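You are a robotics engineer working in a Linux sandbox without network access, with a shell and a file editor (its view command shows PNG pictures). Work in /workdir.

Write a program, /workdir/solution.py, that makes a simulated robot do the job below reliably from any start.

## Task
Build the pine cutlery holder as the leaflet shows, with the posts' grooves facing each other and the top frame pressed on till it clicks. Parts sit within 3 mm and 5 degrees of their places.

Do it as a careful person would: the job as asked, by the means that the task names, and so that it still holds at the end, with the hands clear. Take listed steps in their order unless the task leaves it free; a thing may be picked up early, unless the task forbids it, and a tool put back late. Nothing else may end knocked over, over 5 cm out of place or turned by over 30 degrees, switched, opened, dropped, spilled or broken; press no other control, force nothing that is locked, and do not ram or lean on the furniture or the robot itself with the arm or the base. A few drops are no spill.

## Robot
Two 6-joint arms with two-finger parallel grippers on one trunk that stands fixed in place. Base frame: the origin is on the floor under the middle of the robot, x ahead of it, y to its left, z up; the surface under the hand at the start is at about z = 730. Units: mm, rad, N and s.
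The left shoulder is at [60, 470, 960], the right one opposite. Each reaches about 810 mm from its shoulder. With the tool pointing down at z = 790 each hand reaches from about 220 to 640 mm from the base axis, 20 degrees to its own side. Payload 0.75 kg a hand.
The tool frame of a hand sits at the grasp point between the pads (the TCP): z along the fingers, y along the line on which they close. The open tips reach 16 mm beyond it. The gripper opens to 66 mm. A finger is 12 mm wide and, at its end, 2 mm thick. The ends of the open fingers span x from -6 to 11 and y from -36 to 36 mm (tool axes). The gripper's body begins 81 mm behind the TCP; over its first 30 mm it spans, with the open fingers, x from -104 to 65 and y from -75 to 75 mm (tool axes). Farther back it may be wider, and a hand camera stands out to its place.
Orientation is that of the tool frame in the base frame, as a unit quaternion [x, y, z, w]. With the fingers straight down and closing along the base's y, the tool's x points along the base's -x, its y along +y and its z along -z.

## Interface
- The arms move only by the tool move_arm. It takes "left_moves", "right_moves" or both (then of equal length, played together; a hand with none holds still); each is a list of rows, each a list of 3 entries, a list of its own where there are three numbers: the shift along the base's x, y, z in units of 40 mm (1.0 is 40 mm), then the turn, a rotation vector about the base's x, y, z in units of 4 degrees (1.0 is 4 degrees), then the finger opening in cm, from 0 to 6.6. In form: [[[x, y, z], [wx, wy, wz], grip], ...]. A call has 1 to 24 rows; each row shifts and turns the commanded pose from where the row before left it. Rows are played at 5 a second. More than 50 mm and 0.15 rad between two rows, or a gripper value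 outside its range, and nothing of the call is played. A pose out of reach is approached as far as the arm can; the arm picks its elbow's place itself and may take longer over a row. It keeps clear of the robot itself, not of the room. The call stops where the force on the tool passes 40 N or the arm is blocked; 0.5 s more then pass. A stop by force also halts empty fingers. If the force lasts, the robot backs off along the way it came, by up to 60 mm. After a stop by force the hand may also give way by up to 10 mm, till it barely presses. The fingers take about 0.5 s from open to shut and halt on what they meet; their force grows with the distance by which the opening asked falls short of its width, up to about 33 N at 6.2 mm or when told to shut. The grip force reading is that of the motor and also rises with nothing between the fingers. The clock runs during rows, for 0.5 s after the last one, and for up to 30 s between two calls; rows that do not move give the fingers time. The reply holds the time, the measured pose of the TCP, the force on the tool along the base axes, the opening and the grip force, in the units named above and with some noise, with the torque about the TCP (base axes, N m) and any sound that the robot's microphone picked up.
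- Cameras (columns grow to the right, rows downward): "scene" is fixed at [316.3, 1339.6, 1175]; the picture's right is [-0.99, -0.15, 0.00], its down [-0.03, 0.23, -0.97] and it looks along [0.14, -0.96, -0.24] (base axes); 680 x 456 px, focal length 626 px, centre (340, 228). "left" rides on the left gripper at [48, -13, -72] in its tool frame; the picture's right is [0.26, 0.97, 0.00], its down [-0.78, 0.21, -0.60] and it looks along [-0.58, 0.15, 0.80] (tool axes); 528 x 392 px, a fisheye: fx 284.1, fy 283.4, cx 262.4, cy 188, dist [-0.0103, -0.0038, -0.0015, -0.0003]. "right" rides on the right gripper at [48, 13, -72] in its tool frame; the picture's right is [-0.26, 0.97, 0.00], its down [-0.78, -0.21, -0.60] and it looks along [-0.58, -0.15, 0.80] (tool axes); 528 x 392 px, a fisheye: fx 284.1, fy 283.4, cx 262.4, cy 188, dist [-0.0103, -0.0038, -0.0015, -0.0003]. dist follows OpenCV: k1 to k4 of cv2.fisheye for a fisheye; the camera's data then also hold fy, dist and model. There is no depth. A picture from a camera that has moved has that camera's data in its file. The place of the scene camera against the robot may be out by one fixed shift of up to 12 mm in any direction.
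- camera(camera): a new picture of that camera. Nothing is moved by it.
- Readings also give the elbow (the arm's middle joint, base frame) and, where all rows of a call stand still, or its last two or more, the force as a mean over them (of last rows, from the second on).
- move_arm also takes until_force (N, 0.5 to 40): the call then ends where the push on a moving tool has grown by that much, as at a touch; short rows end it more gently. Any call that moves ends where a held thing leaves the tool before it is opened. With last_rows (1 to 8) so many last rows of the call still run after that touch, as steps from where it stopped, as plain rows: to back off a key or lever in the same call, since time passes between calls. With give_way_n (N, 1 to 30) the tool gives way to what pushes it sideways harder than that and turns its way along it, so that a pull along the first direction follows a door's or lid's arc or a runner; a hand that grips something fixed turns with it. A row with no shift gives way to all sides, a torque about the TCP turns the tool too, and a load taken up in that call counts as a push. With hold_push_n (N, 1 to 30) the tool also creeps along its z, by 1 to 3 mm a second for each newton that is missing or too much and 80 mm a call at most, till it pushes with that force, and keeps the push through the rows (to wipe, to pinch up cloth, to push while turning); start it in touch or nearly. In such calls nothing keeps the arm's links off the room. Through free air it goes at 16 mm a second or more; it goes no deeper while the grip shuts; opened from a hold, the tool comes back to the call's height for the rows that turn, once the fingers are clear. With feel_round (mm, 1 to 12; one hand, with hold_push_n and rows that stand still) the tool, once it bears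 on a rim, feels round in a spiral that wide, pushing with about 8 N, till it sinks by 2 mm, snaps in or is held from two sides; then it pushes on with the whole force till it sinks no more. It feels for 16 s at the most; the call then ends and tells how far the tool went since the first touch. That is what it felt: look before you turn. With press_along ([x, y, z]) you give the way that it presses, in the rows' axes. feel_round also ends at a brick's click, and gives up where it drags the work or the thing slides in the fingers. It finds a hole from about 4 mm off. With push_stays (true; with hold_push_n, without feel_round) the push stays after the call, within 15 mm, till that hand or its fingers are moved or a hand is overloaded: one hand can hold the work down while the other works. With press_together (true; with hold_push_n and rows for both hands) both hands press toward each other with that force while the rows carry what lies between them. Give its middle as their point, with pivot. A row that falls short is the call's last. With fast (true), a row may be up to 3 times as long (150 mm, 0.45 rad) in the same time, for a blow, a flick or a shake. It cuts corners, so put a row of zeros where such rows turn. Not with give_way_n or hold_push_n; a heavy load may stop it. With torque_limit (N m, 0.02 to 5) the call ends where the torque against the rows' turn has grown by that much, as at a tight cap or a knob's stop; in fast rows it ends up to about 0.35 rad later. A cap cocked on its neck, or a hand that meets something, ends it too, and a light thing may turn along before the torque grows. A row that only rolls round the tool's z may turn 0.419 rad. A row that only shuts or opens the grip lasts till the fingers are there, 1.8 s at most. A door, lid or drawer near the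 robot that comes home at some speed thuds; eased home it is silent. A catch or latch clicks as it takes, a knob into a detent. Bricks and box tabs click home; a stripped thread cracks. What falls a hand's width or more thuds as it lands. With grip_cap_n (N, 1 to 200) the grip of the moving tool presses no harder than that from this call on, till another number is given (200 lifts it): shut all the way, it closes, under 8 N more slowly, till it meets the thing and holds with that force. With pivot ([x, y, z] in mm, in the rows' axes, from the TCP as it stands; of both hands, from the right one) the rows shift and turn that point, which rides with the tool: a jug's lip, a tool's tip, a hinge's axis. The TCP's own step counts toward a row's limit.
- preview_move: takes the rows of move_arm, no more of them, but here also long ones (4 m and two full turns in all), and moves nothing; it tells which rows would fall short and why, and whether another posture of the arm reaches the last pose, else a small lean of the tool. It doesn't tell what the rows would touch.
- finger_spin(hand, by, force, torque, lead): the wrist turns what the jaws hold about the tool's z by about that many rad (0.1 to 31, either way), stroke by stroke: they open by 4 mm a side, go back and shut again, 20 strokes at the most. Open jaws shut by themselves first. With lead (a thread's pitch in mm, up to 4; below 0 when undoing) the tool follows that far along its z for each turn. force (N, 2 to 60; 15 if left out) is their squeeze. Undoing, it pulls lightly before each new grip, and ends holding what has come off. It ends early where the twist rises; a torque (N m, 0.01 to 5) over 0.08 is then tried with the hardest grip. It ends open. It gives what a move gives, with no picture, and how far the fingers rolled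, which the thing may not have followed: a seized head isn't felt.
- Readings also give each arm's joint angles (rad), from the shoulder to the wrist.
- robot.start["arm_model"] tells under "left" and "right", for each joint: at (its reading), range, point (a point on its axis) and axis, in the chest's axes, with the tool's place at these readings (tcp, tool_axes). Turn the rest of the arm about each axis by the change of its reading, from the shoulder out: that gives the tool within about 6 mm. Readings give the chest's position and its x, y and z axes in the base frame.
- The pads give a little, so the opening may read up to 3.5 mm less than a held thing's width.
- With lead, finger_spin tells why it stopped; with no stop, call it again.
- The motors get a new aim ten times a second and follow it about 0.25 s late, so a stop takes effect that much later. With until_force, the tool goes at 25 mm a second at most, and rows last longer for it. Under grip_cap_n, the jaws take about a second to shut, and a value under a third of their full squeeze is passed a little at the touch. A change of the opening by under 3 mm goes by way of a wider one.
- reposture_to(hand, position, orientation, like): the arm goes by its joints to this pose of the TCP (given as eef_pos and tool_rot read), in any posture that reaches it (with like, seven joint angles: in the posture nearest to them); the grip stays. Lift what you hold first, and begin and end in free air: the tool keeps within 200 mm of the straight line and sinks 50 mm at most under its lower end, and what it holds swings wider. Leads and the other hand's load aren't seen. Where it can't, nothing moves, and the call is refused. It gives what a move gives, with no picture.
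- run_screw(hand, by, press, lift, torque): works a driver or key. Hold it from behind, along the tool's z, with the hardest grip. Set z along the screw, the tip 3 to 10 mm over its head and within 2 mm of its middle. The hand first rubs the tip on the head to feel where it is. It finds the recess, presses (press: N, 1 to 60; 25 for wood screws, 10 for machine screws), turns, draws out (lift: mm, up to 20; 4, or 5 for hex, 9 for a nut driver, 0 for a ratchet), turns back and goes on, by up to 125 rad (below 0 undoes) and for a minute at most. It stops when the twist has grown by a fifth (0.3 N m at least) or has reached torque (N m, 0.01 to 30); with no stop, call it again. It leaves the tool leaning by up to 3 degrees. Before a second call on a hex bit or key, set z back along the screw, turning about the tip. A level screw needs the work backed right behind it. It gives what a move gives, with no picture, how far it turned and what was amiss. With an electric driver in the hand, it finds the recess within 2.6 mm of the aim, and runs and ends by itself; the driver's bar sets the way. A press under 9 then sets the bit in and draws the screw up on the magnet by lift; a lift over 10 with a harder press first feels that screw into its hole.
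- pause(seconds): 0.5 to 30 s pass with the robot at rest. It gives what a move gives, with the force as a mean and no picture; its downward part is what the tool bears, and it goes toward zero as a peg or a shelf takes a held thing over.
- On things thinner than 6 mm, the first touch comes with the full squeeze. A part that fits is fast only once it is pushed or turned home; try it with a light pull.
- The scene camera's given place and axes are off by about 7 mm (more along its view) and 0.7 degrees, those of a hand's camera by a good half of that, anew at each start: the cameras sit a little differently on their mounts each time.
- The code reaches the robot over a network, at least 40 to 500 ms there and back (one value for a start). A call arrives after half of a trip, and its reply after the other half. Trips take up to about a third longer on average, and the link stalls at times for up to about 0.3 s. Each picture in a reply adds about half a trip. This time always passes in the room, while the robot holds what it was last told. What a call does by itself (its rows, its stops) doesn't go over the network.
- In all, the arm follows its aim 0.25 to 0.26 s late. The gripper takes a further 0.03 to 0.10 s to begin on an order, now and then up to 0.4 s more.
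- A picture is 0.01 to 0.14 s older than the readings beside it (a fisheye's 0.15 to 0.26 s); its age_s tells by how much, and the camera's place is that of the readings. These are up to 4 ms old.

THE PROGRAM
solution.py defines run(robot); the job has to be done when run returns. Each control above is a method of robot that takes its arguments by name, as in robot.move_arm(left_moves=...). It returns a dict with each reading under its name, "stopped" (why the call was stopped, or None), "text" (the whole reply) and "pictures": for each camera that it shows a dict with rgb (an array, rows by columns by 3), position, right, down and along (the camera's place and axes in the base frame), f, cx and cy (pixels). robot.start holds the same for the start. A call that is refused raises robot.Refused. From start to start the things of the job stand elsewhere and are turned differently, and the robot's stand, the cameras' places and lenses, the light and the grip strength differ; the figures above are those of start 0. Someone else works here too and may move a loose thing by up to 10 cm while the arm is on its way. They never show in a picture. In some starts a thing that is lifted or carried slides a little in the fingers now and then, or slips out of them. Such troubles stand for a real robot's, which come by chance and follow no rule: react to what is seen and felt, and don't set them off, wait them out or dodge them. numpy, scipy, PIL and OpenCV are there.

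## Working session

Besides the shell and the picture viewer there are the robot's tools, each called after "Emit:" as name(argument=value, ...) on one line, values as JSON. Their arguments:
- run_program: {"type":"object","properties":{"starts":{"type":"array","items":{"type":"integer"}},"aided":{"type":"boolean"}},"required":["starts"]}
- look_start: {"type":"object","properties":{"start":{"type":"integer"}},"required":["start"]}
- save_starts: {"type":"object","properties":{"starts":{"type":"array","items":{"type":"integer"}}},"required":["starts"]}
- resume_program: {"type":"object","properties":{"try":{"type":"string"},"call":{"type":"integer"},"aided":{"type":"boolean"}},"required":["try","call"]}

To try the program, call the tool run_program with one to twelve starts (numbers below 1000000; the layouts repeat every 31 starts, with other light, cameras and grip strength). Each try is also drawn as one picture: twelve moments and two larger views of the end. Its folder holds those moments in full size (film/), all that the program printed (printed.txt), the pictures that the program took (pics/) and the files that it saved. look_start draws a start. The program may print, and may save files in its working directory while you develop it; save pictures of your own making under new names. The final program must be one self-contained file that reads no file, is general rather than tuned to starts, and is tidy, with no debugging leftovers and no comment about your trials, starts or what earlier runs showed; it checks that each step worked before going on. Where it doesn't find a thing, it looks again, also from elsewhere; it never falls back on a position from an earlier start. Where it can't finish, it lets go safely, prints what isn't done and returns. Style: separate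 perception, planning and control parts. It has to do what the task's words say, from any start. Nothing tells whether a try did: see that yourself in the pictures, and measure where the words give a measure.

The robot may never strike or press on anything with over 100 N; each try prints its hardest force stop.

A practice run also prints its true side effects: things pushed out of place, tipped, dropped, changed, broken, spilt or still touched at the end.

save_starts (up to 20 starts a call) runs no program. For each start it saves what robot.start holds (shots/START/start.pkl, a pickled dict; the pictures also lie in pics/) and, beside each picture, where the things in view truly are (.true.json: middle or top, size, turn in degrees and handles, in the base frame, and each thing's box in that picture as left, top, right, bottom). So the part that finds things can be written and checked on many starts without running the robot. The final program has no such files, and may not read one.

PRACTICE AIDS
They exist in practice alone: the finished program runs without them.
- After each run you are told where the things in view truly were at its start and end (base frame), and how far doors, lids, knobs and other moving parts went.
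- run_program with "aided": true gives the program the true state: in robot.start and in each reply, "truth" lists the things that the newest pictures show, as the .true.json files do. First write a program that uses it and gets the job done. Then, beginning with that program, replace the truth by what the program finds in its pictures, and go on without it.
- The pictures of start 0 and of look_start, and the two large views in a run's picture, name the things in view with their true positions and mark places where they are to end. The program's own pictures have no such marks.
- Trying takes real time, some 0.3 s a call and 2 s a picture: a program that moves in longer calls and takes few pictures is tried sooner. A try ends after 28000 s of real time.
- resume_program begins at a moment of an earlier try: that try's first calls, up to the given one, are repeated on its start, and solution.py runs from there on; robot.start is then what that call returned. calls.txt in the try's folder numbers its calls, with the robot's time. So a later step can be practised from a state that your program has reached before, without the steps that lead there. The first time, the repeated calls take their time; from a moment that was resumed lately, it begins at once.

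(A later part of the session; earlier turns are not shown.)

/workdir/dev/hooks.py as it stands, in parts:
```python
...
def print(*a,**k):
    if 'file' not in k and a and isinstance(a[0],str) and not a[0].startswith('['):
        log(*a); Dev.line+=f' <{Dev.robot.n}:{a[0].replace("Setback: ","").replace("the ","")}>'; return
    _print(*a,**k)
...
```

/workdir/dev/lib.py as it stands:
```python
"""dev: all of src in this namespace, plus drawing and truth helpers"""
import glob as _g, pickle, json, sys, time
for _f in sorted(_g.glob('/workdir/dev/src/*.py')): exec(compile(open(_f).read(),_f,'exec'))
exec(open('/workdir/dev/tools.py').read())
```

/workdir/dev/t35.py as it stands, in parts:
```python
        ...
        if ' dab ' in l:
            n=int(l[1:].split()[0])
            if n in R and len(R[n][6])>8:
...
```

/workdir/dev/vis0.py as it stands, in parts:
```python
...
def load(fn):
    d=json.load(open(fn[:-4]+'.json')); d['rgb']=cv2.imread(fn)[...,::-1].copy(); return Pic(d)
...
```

```bash
cd /workdir/dev; sed -i 's/n=int(l\[1:\].split()\[0\])$/n=int(l[1:].split()[0])-1/' t35.py; python t35.py | cut -c1-170; python - <<'EOF'
from lib import *
D=pickle.load(open('/tmp/dabs.pkl','rb'))
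for g in [('178',7),('160',7),('171',13)]:
  print(g)
  for d in [d for d in D if d['g']==g][:22]: print(d['n'],d['prev'][:4],f"{d['t']:.1f}",len(d['path']),(1e3*d['res']).round(1),np.round(d['F']))
EOF
```

```text
1600
('156', 9) wide panel left part 6 lean 25 at [31 21 sd mrad [1.6 2.5 5.1 3.4 4.3 3.8] move [  0.   2.  82.   3. -84.  -7.] foot sd [0.4 0.6 0.7]
('156', 15) divider right part 9 lean -5 at [-1.  24 sd mrad [1.4 2.1 4.  1.7 3.6 2.4] move [  0.  15.  63.  -0. -77.   0.] foot sd [0.5 0.7 0.6]
('160', 8) wide panel left part 6 lean 25 at [31 23 sd mrad [ 1.5  9.5 12.3  2.2  7.4  3.2] move [   0.  -20.  125.    8. -103.  -22.] foot sd [0.8 0.8 4.8]
('160', 9) end panel right part 7 lean 0 at [ 9. 12 sd mrad [2.7 3.9 8.5 1.9 5.9 2.9] move [  0.   6.  76.   0. -82.  -1.] foot sd [0.7 1.1 0.9]
('161', 10) wide panel left part 6 lean 20 at [32 13 sd mrad [1.2 5.7 7.7 2.6 5.2 2.8] move [  0. -15. 115.   6. -97. -24.] foot sd [0.5 0.6 2.6]
('163', 7) corner post left part 3 lean 45 at [- 45 sd mrad [1.3 3.5 6.2 5.4 4.4 6.4] move [  0.  32.  25. -34. -45.  48.] foot sd [1.  0.8 1.8]
('163', 8) corner post left part 3 lean 45 at [- 45 sd mrad [1.6 3.7 7.6 4.3 5.3 5.7] move [  0.  33.  23. -36. -44.  50.] foot sd [0.8 0.9 1.7]
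('163', 9) corner post left part 3 lean 45 at [- 45 sd mrad [1.2 3.9 7.2 3.4 5.1 4.8] move [  0.  34.  22. -37. -44.  50.] foot sd [0.8 0.8 1.6]
('163', 10) corner post left part 3 lean 45 at [- 45 sd mrad [1.2 3.  5.7 4.  3.6 5.3] move [  0.  34.  21. -37. -42.  52.] foot sd [0.9 0.9 1.8]
('163', 11) corner post left part 3 lean 45 at [- 45 sd mrad [1.4 3.6 7.1 4.5 4.6 5.4] move [  0.  34.  22. -39. -42.  53.] foot sd [0.8 0.9 1.4]
('163', 12) corner post left part 3 lean 45 at [- 45 sd mrad [1.5 4.  7.6 4.2 4.6 5.5] move [  0.  34.  22. -39. -42.  54.] foot sd [0.9 0.9 1.6]
('163', 13) corner post left part 3 lean 45 at [- 45 sd mrad [1.4 3.8 8.1 4.4 4.7 5.5] move [  0.  34.  21. -40. -41.  55.] foot sd [1.  1.  1.8]
('163', 14) corner post left part 3 lean 45 at [- 43 sd mrad [1.4 3.  6.3 3.7 4.1 4.7] move [  0.  35.  21. -41. -41.  55.] foot sd [0.7 0.9 1.3]
('168', 8) wide panel left part 5 lean 5 at [-34 13 sd mrad [1.5 8.3 7.4 1.7 5.  1.7] move [  0.  -5.  96.   1. -91.  -7.] foot sd [0.6 0.9 3.6]
('168', 9) wide panel left part 6 lean 25 at [31 45 sd mrad [1.3 2.8 5.3 2.8 3.5 3.3] move [  0.  17.  58.  27. -60. -51.] foot sd [0.8 0.6 0.9]
('168', 10) wide panel left part 6 lean 25 at [31 45 sd mrad [1.5 2.1 3.9 4.1 3.8 4.2] move [  0.  27.  43.  40. -43. -67.] foot sd [0.5 0.8 0.7]
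('168', 12) wide panel left part 6 lean 25 at [31 45 sd mrad [1.4 2.2 4.1 5.6 2.4 6.2] move [  0.  39.  27.  55. -14. -84.] foot sd [0.7 0.8 0.5]
('168', 13) wide panel left part 6 lean 25 at [31 45 sd mrad [1.8 1.8 3.2 3.7 2.5 4.7] move [  0.  42.  21.  45.  -4. -77.] foot sd [0.7 1.  1.1]
('168', 14) wide panel left part 6 lean 25 at [31 45 sd mrad [1.3 2.9 4.5 3.9 2.8 4.7] move [  0.  45.  17.  41.   0. -74.] foot sd [0.8 0.6 1.3]
('169', 4) corner post left part 2 lean 0 at [ 0 16 sd mrad [1.7 3.7 7.  0.8 4.5 3. ] move [  0.  26.  40.  -0. -66.   1.] foot sd [0.9 0.9 0.7]
('169', 7) wide panel left part 5 lean 0 at [25. 13 sd mrad [1.8 3.  5.4 2.2 3.7 2.9] move [  0.  13.  65.  -0. -78.   0.] foot sd [0.6 1.  0.7]
('169', 13) divider right part 9 lean -15 at [10. 13 sd mrad [2.  5.4 7.5 1.7 4.2 2.9] move [  0.  -2.  91.   3. -88. -13.] foot sd [0.8 1.  2.1]
('171', 14) wide panel left part 5 lean 5 at [34. 26 sd mrad [1.7 6.  8.3 3.1 5.8 5.8] move [  0.   5.  81. -10. -84.  14.] foot sd [0.8 0.9 3. ]
('172', 24) end panel right part 8 lean 30 at [ 4 12 sd mrad [ 1.7  6.6 13.3  1.7  9.   2.9] move [   0.  -33.  151.    4. -117.   -9.] foot sd [0.8 0.9 5.2]
('174', 8) wide panel left part 6 lean 0 at [-35 45 sd mrad [1.8 2.3 4.  2.3 3.7 3.5] move [  0.  14.  65.  -2. -79.   2.] foot sd [0.6 1.  0.9]
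('176', 13) wide panel left part 5 lean 30 at [30 45 sd mrad [1.8 4.6 7.8 2.5 4.7 3. ] move [  0.   7.  73.  -1. -81.   2.] foot sd [0.9 1.  1. ]
('176', 14) wide panel left part 5 lean 30 at [30 45 sd mrad [2.  3.3 6.1 3.5 5.1 4.4] move [  0.  16.  59.  -1. -75.   2.] foot sd [0.7 1.  0.8]
('176', 18) wide panel left part 6 lean 25 at [31 19 sd mrad [1.8 4.1 8.1 2.8 5.1 2.9] move [  0.  10.  69. -14. -67.  43.] foot sd [0.7 1.1 1.1]
('178', 6) corner post left part 3 lean 15 at [- 28 sd mrad [1.9 4.6 8.1 2.3 4.7 4. ] move [  0.  23.  44.   4. -66. -11.] foot sd [0.8 0.9 0.8]
('178', 7) wide panel left part 5 lean 0 at [25. 33 sd mrad [2.4 3.2 5.3 1.9 4.3 3.6] move [  0.  16.  62.  -0. -77.   2.] foot sd [0.7 1.1 0.8]
('179', 1) corner post left part 1 lean 45 at [- 45 sd mrad [1.5 3.8 8.2 4.  5.1 4.2] move [  0.  31.  27.  30. -50. -41.] foot sd [0.8 0.9 1.4]
('179', 2) corner post left part 1 lean 45 at [- 13 sd mrad [1.4 3.1 5.3 4.9 4.3 5. ] move [  0.  30.  29.  23. -54. -34.] foot sd [0.5 0.5 1. ]
('179', 9) wide panel left part 6 lean 25 at [31 12 sd mrad [1.  3.3 6.2 2.  5.1 3.4] move [  0.  15.  61.  11. -73. -25.] foot sd [0.6 0.6 0.4]
('178', 7)
289 came 471.6 10 [  3.3  -5.9 -24.5   2.5  17.2   4.8] [-0. -2.  3.]
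291 came 474.8 10 [  3.8  -7.  -22.5  -3.1  15.    6.8] [-0. -2.  2.]
294 came 479.4 10 [ -3.1 -12.9  -9.8   2.2   6.7   0.6] [-1. -1.  2.]
295 move 482.0 10 [  3.3 -12.3 -13.8  -1.3  12.5   4.4] [ 1. -1.  2.]
298 came 486.6 10 [  3.7 -11.9  -9.8  -0.    1.7   6.6] [-0. -1.  2.]
299 move 489.4 10 [ -0.7  -3.1 -24.7   2.2  16.2   5.3] [ 1. -1.  2.]
302 came 493.9 10 [  5.2 -11.4 -11.8  -1.9   6.7   7.5] [ 0. -1.  2.]
313 came 504.5 10 [  2.2 -13.3  -8.2  -0.1   1.6   5.4] [ 0. -1.  2.]
317 came 509.7 10 [  3.5 -10.1 -12.3   0.8   5.2   5.8] [-0. -2.  3.]
320 came 514.2 10 [  3.3  -9.8 -18.7  -0.4  17.5   7.8] [ 1. -2.  2.]
321 move 516.9 10 [  1.7  -5.8 -18.8   1.5   9.7  -0.2] [ 0. -2.  2.]
322 move 519.6 10 [  4.1  -9.5 -15.   -3.    9.4   3. ] [ 1. -0.  3.]
325 came 524.1 10 [  1.3  -7.9 -16.9   0.7   7.3  -1.2] [-0. -1.  2.]
328 came 528.6 10 [  2.9  -3.5 -22.6   0.7  11.6  -0.7] [ 0. -1.  2.]
331 came 533.2 10 [  4.1 -12.3 -10.9   1.6   6.9  -1.9] [-0. -1.  2.]
336 came 539.1 10 [  0.4 -11.1 -15.2   2.5   8.   -3.6] [-0. -1.  3.]
341 came 545.1 10 [  3.2  -9.6 -11.9   0.7   7.   -0.5] [ 1. -1.  3.]
350 came 554.1 10 [  5.5  -5.5 -17.3   0.3   8.2   0.8] [-0. -0.  2.]
352 came 557.3 10 [  1.7 -12.5  -7.9   2.9   5.1   2.3] [ 0. -0.  3.]
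353 move 560.0 10 [ -0.1 -10.  -11.2   1.9   7.5  -5.7] [ 0. -0.  2.]
354 move 562.7 10 [  5.7  -6.3 -19.8   1.2   9.9   4.9] [ 0. -2.  3.]
355 move 565.4 10 [  4.3 -11.7 -12.4   2.9   9.    2.8] [-1. -1.  2.]
('160', 7)
221 came 428.6 10 [  2.6   3.5 -21.5  -3.3   9.    3. ] [ 3. -6.  2.]
('171', 13)
```

```bash
cd /workdir; ls; ls dev; wc -l dev/src/*.py dev/hook*.py; cat dev/src/a_geometry.py dev/src/b_kit.py
```

```text
dev
pics
runs
shots
solution.py
start0
view
__pycache__
an1.py
an2.py
an3.py
build.py
crop.py
ed.py
enters.py
hook.py
hooks.py
kin.py
kit0.py
lib.py
old_control.py
overview.py
pick.py
replay.py
resume.txt
sheet.py
show.py
simple.py
src
src_024
startposes.pkl
t1.py
t10.py
t11.py
t12.py
t13.py
t14.py
t15.py
t16.py
t17.py
t18.py
t2.py
t20.py
t21.py
t22.py
t23.py
t24.py
t25.py
t26.py
t27.py
t28.py
t29.py
t3.py
t30.py
t31.py
t32.py
t33.py
t34.py
t35.py
t4.py
t5.py
t6.py
t7.py
t8.py
t9.py
tools.py
vis0.py
x1.py
x2.py
x3.py
x4.py
x5.py
x6.py
x7.py
zoom.py
   169 dev/src/a_geometry.py
   225 dev/src/b_kit.py
   558 dev/src/c_perception.py
   347 dev/src/d_planning.py
   175 dev/src/e_control.py
   332 dev/src/f_job.py
     2 dev/hook.py
    92 dev/hooks.py
  1900 total
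"""Builds the pine cutlery holder: four posts, two wide panels, three narrow panels, the top frame.

Parts of this file: geometry, the kit's shapes, perception, planning, control, and the job itself.
Units are mm, rad and N; poses are 4 x 4 matrices in the robot's base frame unless said otherwise.
"""
import functools
import itertools

import cv2
import numpy as np
from scipy.spatial import ConvexHull
from scipy.spatial.transform import Rotation

# ======================================================================================
# Geometry
# ======================================================================================

SIDES = ('left', 'right')
OTHER = {'left': 'right', 'right': 'left'}
SIGN = {'left': 1, 'right': -1}
X, Y, Z = np.eye(3)
DEG = np.pi / 180


def turn(vector):
    return Rotation.from_rotvec(vector).as_matrix()


def turn_vector(matrix):
    return Rotation.from_matrix(matrix).as_rotvec()


def about(axis, angle):
    """The rotation (or rotations) about the x, y or z axis."""
    result = np.tile(np.eye(3), np.shape(angle) + (1, 1))
    i, j = (axis + 1) % 3, (axis + 2) % 3
    result[..., i, i] = result[..., j, j] = np.cos(angle)
    result[..., j, i], result[..., i, j] = np.sin(angle), -np.sin(angle)
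    return result


def about_y(angle):
    return about(1, angle)


def about_z(angle):
    return about(2, angle)


def pose(position=(0, 0, 0), rotation=np.eye(3)):
    result = np.eye(4)
    result[:3, :3], result[:3, 3] = rotation, position
    return result


def upright(x, y, z, yaw=0.0):
    return pose((x, y, z), about_z(yaw))


def nudge(step):
    """The pose (or poses) made of a shift and a rotation vector."""
    step = np.asarray(step, float)
    result = np.tile(np.eye(4), step.shape[:-1] + (1, 1))
    result[..., :3, :3], result[..., :3, 3] = turn(step[..., 3:]), step[..., :3]
    return result


def invert(frame):
    return pose(-frame[:3, :3].T @ frame[:3, 3], frame[:3, :3].T)


def carry(frame, points):
    return points @ np.swapaxes(frame[..., :3, :3], -1, -2) + (frame[:, None, :3, 3] if frame.ndim == 3 else frame[:3, 3])


def offset(first, second):
    """The shift and the rotation vector that lead from one pose to another, in the axes of the first."""
    step = invert(first) @ second
    return np.r_[step[:3, 3], turn_vector(step[:3, :3])]


def raised(frame, height):
    return pose(Z * height) @ frame


def yaw_of(frame):
    return np.arctan2(frame[1, 0], frame[0, 0])


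def tilt_of(frame):
    return np.arccos(np.clip(frame[2, 2], -1, 1))


def wrap(angle, period=2 * np.pi):
    return (angle + period / 2) % period - period / 2


def blend(first, second, share):
    """The pose that lies that share of the straight way from the first to the second."""
    rotation = turn(share * turn_vector(second[:3, :3] @ first[:3, :3].T)) @ first[:3, :3]
    return pose(first[:3, 3] + share * (second[:3, 3] - first[:3, 3]), rotation)


def twists_of(frame):
    """How shifts along and turns about a frame's axes move the space: columns of (velocity at 0, spin)."""
    axes = frame[:3, :3]
    return np.block([[axes, np.cross(frame[:3, 3], axes.T).T], [np.zeros((3, 3)), axes]])


def hand_pose(position, heading=0.0, lean=0.0):
    """Fingers down, closing across the heading, their tips leaning forward along it."""
    return pose(position, about_z(heading) @ about_y(np.pi - lean))


SHOULDER = {side: np.array([60.0, 470.0 * SIGN[side], 960.0]) for side in SIDES}
UPPER_ARM, FOREARM, HAND = np.array([60.0, 0.0, 300.0]), 300.0, 200.0


def arm_chain(side, joints):
    """The tool's pose, and each joint's axis and a point on it."""
    s = -SIGN[side]
    upper = about_z(s * joints[0]) @ about_y(joints[1])
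    elbow = SHOULDER[side] + upper @ UPPER_ARM
    fore = upper @ about_y(joints[2])
    wrist = elbow + FOREARM * fore[:, 2]
    hand = fore @ about_z(s * joints[3]) @ about_y(joints[4])
    axes = np.array([s * Z, upper[:, 1], upper[:, 1], s * fore[:, 2], hand[:, 1], s * hand[:, 2]])
    points = np.array([SHOULDER[side], SHOULDER[side], elbow, wrist, wrist, wrist])
    return pose(wrist + HAND * hand[:, 2], hand @ about_z(s * joints[5])), axes, points


def tool_at(side, joints):
    return arm_chain(side, joints)[0]


def joints_for(side, tool):
    """The joint angles, elbow up, that put the tool there (or many tools); a stretched arm if it is too far."""
    s = -SIGN[side]
    x, y, z = np.moveaxis(wrist_of(side, tool), -1, 0)
    upper, crook = np.linalg.norm(UPPER_ARM), np.arctan2(UPPER_ARM[0], UPPER_ARM[2])
    bend = np.arccos(np.clip((x * x + y * y + z * z - upper ** 2 - FOREARM ** 2) / (2 * upper * FOREARM), -1, 1))
    waist = np.arctan2(y, x)
    shoulder = np.arctan2(np.hypot(x, y), z) - np.arctan2(FOREARM * np.sin(bend), upper + FOREARM * np.cos(bend)) - crook
    rest = about_y(-shoulder - bend - crook) @ about_z(-waist) @ tool[..., :3, :3]
    return np.stack([s * waist, shoulder, bend + crook, s * np.arctan2(rest[..., 1, 2], rest[..., 0, 2]),
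                     np.arccos(np.clip(rest[..., 2, 2], -1, 1)), s * np.arctan2(rest[..., 2, 1], -rest[..., 2, 0])], -1)


def wrist_of(side, tool):
    """The way from the shoulder to the wrist."""
    return tool[..., :3, 3] - HAND * tool[..., :3, 2] - SHOULDER[side]


def bearing(side, point):
    """The heading from the shoulder to a point."""
    return np.arctan2(point[1] - SHOULDER[side][1], point[0] - SHOULDER[side][0])


def nearer_side(point):
    return min(SIDES, key=lambda side: np.linalg.norm(point - SHOULDER[side]))


def camera_mount(side):
    """The hand camera's nominal pose in the tool frame (x right, y down, z along its view)."""
    s = SIGN[side]
    axes = np.array([[.2567 * s, .9665, 0], [-.775, .2058 * s, -.5975], [-.5775, .1533 * s, .8018]]).T
    return pose((48.5, -12.7 * s, -73.0), turn(turn_vector(axes)))


# ======================================================================================
# The kit's and the gripper's shapes
# ======================================================================================

PINE, WALNUT, GREY, RACK = 1, 2, 3, 4
TABLE_Z, BOARD_THICKNESS, BASE_THICKNESS = 730.0, 8.0, 20.0
HOLE_X, HOLE_Y = 62.0, 37.0
TENON, POST_TOP, DOWEL_TOP, PANEL_HEIGHT, RIB_TOP = 13.0, 101.0, 109.0, 87.5, 77.5


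class Shape:
    """A rigid thing made of boxes (x0, x1, y0, y1, z0, z1, material), as the cameras see it.

    Its edges are sampled as points with directions, grouped in short runs; its faces as spots with
    a material. Round holes add rings of edge; blanks are boxes that hide things but show no edges.
    """

    def __init__(self, boxes, step=2.0, rings=(), blanks=()):
        self.low, self.high = self.corners(boxes)
        self.materials = np.array([box[6] for box in boxes])
        lines = self.straight_edges(step) + [self.ring(*ring) for ring in rings]
        self.points = np.concatenate([points for points, _ in lines])
        self.directions = np.concatenate([directions for _, directions in lines])
        self.line = np.concatenate([np.full(len(points), k) for k, (points, _) in enumerate(lines)])
        bits = np.concatenate([np.arange(len(points)) // (4 if np.ptp(directions, axis=0).max() == 0 else 2)
                               for points, directions in lines])
        self.run = np.unique(self.line * 1000 + bits, return_inverse=True)[1]
        self.spots, self.spot_materials = self.face_spots(4 * step)
        self.low, self.high = self.corners(list(boxes) + list(blanks))
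        self.skin = self.skin_points()
        self.size = np.linalg.norm(self.skin[:, :2], axis=1).max()

    @staticmethod
    def corners(boxes):
        spans = np.array([box[:6] for box in boxes], float).reshape(-1, 3, 2)
        return spans.min(2), spans.max(2)

    def material_at(self, points):
        inside = ((points[:, None] > self.low) & (points[:, None] < self.high)).all(2)
        return (inside * self.materials).max(1)

    def straight_edges(self, step):
        """The pieces of the boxes' edges along which the surface folds or changes its material."""
        lines = []
        for a, along in enumerate(np.eye(3)):
            first, second = np.roll(along, 1), np.roll(along, 2)
            places = {(u, v) for low, high in zip(self.low, self.high)
                      for u in (low @ first, high @ first) for v in (low @ second, high @ second)}
            stations = np.arange(self.low[:, a].min() + .513 * step, self.high[:, a].max() - .3 * step, step)
            for u, v in sorted(places):
                points = u * first + v * second + stations[:, None] * along
                around = np.array([self.material_at(points + .05 * (i * first + j * second))
                                   for i in (-1, 1) for j in (-1, 1)])
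                solid = (around > 0).sum(0)
                shows = (solid % 2 == 1) | ((solid == 2) & (2 * around.max(0) != around.sum(0)))
                if shows.sum() > 1:
                    lines.append((points[shows], np.tile(along, (shows.sum(), 1))))
        return lines

    @staticmethod
    def ring(centre, radius):
        angles = np.arange(20) * np.pi / 10
        outward = np.c_[np.cos(angles), np.sin(angles), 0 * angles]
        return np.array(centre) + radius * outward, np.cross(Z, outward)

    def face_spots(self, step):
        spots, materials = [], []
        for low, high, material in zip(self.low, self.high, self.materials):
            counts = np.maximum(1, np.round((high - low) / step)).astype(int)
            grids = [low[a] + (np.arange(counts[a]) + .5) / counts[a] * (high[a] - low[a]) for a in range(3)]
            for a, face in [(a, face) for a in range(3) for face in (low[a] - .02, high[a] + .02)]:
                points = np.array(list(itertools.product(*[[face] if b == a else grids[b] for b in range(3)])))
                points = points[(self.material_at(points) == 0) & (points[:, 2] > 0)]
                spots.append(points)
                materials.append(np.full(len(points), material))
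        return np.concatenate(spots), np.concatenate(materials)

    def skin_points(self, step=8.0):
        """A coarse lattice on the boxes' faces, for keeping clear of them."""
        points = []
        for low, high in zip(self.low, self.high):
            lattice = np.array(list(itertools.product(*[np.linspace(a, b, int(2 + (b - a) / step)) for a, b in zip(low, high)])))
            points.append(lattice[((lattice == low) | (lattice == high)).any(1)])
        points = np.concatenate(points)
        return points[np.unique(np.round(points / 6), axis=0, return_index=True)[1]]

    def hides(self, eye, points):
        """Which points (in this shape's frame) it hides from the eye."""
        rays = points - eye
        rays[np.abs(rays) < 1e-9] = 1e-9
        first, second = (self.low + .08 - eye) / rays[:, None], (self.high - .08 - eye) / rays[:, None]
        enter, leave = np.minimum(first, second).max(2), np.maximum(first, second).min(2)
        return ((enter < leave) & (enter < 1) & (leave > 0)).any(1)

    def distance(self, points):
        """How far the points (in this shape's frame) are from it."""
        gaps = np.maximum(0, np.maximum(self.low - points[:, None], points[:, None] - self.high))
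        return np.sqrt((gaps ** 2).sum(2).min(1))


def holed_base(half=5.7):
    x0, x1, y0, y1 = HOLE_X - half, HOLE_X + half, HOLE_Y - half, HOLE_Y + half
    slabs = [(-80, 80, -y0, y0), (-80, 80, y1, 55), (-80, 80, -55, -y1)]
    slabs += [(u, v, s * y0, s * y1) for s in (-1, 1) for u, v in ((-80, -x1), (-x0, x0), (x1, 80))]
    return [slab + (0, BASE_THICKNESS, PINE) for slab in slabs] + [(-80, 80, -55, 55, 0, 6, PINE)]


BASE = Shape(holed_base())
# A post's grooves open to its own +x and +y.
POST = Shape([box + (TENON, POST_TOP, WALNUT) for box in
              ((-9, 3.9, -9, 3.9), (3.9, 9, -9, -3.5), (-9, -3.5, 3.9, 9), (3.5, 9, 3.5, 9))]
             + [(-5, 5, -5, 5, 0, TENON, PINE)], step=1.5, blanks=[(-4, 4, -4, 4, POST_TOP, DOWEL_TOP)])
# A wide panel's ribs stand out to its own +y.
WIDE_PANEL = Shape([(-57.5, 57.5, -3, 3, 0, PANEL_HEIGHT, PINE)]
                   + [(s * 3.5, s * 8.3, 3, 8, 0, RIB_TOP, WALNUT) for s in (-1, 1)])
NARROW_PANEL = Shape([(-32.5, 32.5, -3, 3, 0, PANEL_HEIGHT, PINE)])
FRAME = Shape([box + (0, 10, WALNUT) for s in (-1, 1) for box in ((-73, 73, s * 27, s * 47), (s * 53, s * 73, -27, 27))]
              + [(-6, 6, -27, 27, 0, 28, WALNUT)],
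              rings=[((i * HOLE_X, j * HOLE_Y, 10), 4.0) for i in (-1, 1) for j in (-1, 1)])

# How the kit comes packed: each part's shape and its (x, y, yaw) on its board.
POST_RACK = [(POST, x, -85, yaw * DEG) for x, yaw in ((-100, 90), (-34, 0), (32, -90), (98, 90))] \
    + [(WIDE_PANEL, 0, y, np.pi) for y in (0, 85)]
PANEL_RACK = [(NARROW_PANEL, -75, y, 0) for y in (-85, 0, 85)]


def board_with(rack):
    holders = []
    for shape, x, y, _ in rack:
        half_x, half_y, top = {POST: (13, 13, 21), WIDE_PANEL: (50, 10, 26), NARROW_PANEL: (39, 10, 26)}[shape]
        holders.append((x - half_x, x + half_x, y - half_y, y + half_y, BOARD_THICKNESS, top))
    shape = Shape([(-145, 145, -135, 135, 0, BOARD_THICKNESS, GREY)], step=4.0, blanks=holders)
    free = shape.distance(shape.spots + 4 * Z) > 3
    shape.spots, shape.spot_materials = shape.spots[free], shape.spot_materials[free]
    shape.skin = shape.skin[shape.skin[:, 2] > 20]
    return shape


POST_BOARD, PANEL_BOARD = board_with(POST_RACK), board_with(PANEL_RACK)


class Place:
    """Where a part belongs on the base.

    Its slots are the part's right poses there. Coming down, the part can move sideways till it is
    `hover` above a slot and enters its fit at `mouth`. The `mates` are the points of its foot that
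    enter, and `play` is how far they may be off along its x and y.
    """

    def __init__(self, name, shape, position, yaws, mouth, hover, mates, play):
        self.name, self.shape, self.mouth, self.hover = name, shape, mouth, hover
        self.slots = [upright(*position, yaw * DEG) for yaw in yaws]
        self.mates, self.play = np.array([(x, y, 0.0) for x, y in mates]), np.array(play)


CORNERS = ((-1, -1), (1, -1), (1, 1), (-1, 1))
POST_FOOT, POST_HEIGHT = BASE_THICKNESS - TENON, POST_TOP - TENON
# The leaflet's steps, each with the places that it fills.
LEAFLET = [
    [Place('corner post', POST, (i * HOLE_X, j * HOLE_Y, POST_FOOT), [90 * k], TENON, TENON + 5, [(0, 0)], (.8, .8))
     for k, (i, j) in enumerate(CORNERS)],
    [Place('wide panel', WIDE_PANEL, (0, j * HOLE_Y, BASE_THICKNESS), [90 + 90 * j], POST_HEIGHT, POST_HEIGHT + 12,
           [(-55.5, 0), (55.5, 0)], (1.1, .55)) for j in (-1, 1)],
    [Place('end panel', NARROW_PANEL, (i * HOLE_X, 0, BASE_THICKNESS), [90, -90], POST_HEIGHT, POST_HEIGHT + 12,
           [(-30.5, 0), (30.5, 0)], (1.1, .55)) for i in (-1, 1)],
    [Place('divider', NARROW_PANEL, (0, 0, BASE_THICKNESS), [90, -90], RIB_TOP, PANEL_HEIGHT + 5,
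           [(-31, 0), (31, 0)], (1.2, .55))],
    [Place('top frame', FRAME, (0, 0, BASE_THICKNESS + POST_HEIGHT), [0, 180], 8, 14,
           [(i * HOLE_X, j * HOLE_Y) for i, j in CORNERS], (1.4, 1.4))]]

# A finger in the tool frame, with y counted outward from its pad: convex pieces, and the straight
# edges that its own hand's camera sees against the background.
FINGER_PIECES = [
    np.array([(-1.5, 0, 16), (8, 0, 16), (8.5, 2, 16), (-1.5, 2, 16), (-26, 7, -53), (-26, 30, -50), (17, 5.5, -38), (19.7, 26, -39)]),
    np.array([(x, y, z) for x, z in ((14, -35), (21, -38), (26.5, -46), (26.5, -60), (14, -60)) for y in (6, 30)]),
    np.array(list(itertools.product((-26, 24), (7, 30), (-53, -81))))]
FINGER_EDGES = [((-1.05, 0, 16.07), (-26.12, 6.97, -52.64)), ((7.81, 0, 16.2), (-1.75, -.1, 15.87)),
                ((8.54, 1.9, 16.72), (19.7, 26.23, -38.98))]
PADS = pose(8 * Z)
# The rest of the gripper: its body with the bracket, and the camera.
HAND_PIECES = [np.array(list(itertools.product((-45, 45), (-75, 75), (-81, -111)))),
               np.array(list(itertools.product((-125, -45), (-35, 35), (-81, -135)))),
               np.array(list(itertools.product((-35, 35), (-35, 35), (-111, -230)))),
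               np.array(list(itertools.product((35, 70), (-32, 32), (-66, -111))))]


def gripper_pieces(opening):
    fingers = [(piece + Y * opening / 2) * (1, s, 1) for piece in FINGER_PIECES for s in (-1, 1)]
    return fingers, HAND_PIECES


@functools.cache
def gripper_faces(opening):
    """The gripper's convex pieces as their faces' planes, the fingers' first, and all their corners."""
    pieces = sum(gripper_pieces(opening), [])
    return [np.unique(ConvexHull(piece).equations.round(3), axis=0) for piece in pieces], np.concatenate(pieces)


def fingers_hide(eye, points, opening, margin=1.0):
    """Which points (in the tool frame) the fingers hide from the eye, or nearly."""
    rays, hidden = points - eye, np.zeros(len(points), bool)
    ends = 1 - 3 * margin / np.linalg.norm(rays, axis=1)
    for faces in gripper_faces(round(2 * opening) / 2)[0][:2 * len(FINGER_PIECES)]:
        rates = rays @ faces[:, :3].T
        crossings = (margin - faces[:, :3] @ eye - faces[:, 3]) / (rates + 1e-12)
        hidden |= np.where(rates < 0, crossings, 0).max(1) < np.minimum(np.where(rates > 0, crossings, 1).min(1), ends)
    return hidden


def finger_outline(opening):
    """Points on both fingers' edges, the edges' directions, and a point inside the finger of each."""
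    shares = np.linspace(.15, .85, 16)[:, None]
    edges = [(np.array([*edge, (0, 12, -25)]) + Y * opening / 2) * (1, s, 1) for edge in FINGER_EDGES for s in (-1, 1)]
    return (np.concatenate([a + shares * (b - a) for a, b, _ in edges]),
            np.repeat([(b - a) / np.linalg.norm(b - a) for a, b, _ in edges], len(shares), axis=0),
            np.repeat([inside for _, _, inside in edges], len(shares), axis=0))


def between_corners(piece, count):
    """Points on the lines between all corners of a convex piece."""
    first, second = np.triu_indices(len(piece), 1)
    shares = np.linspace(0, 1, count)[:, None, None]
    return (piece[first] * shares + piece[second] * (1 - shares)).reshape(-1, 3)
```

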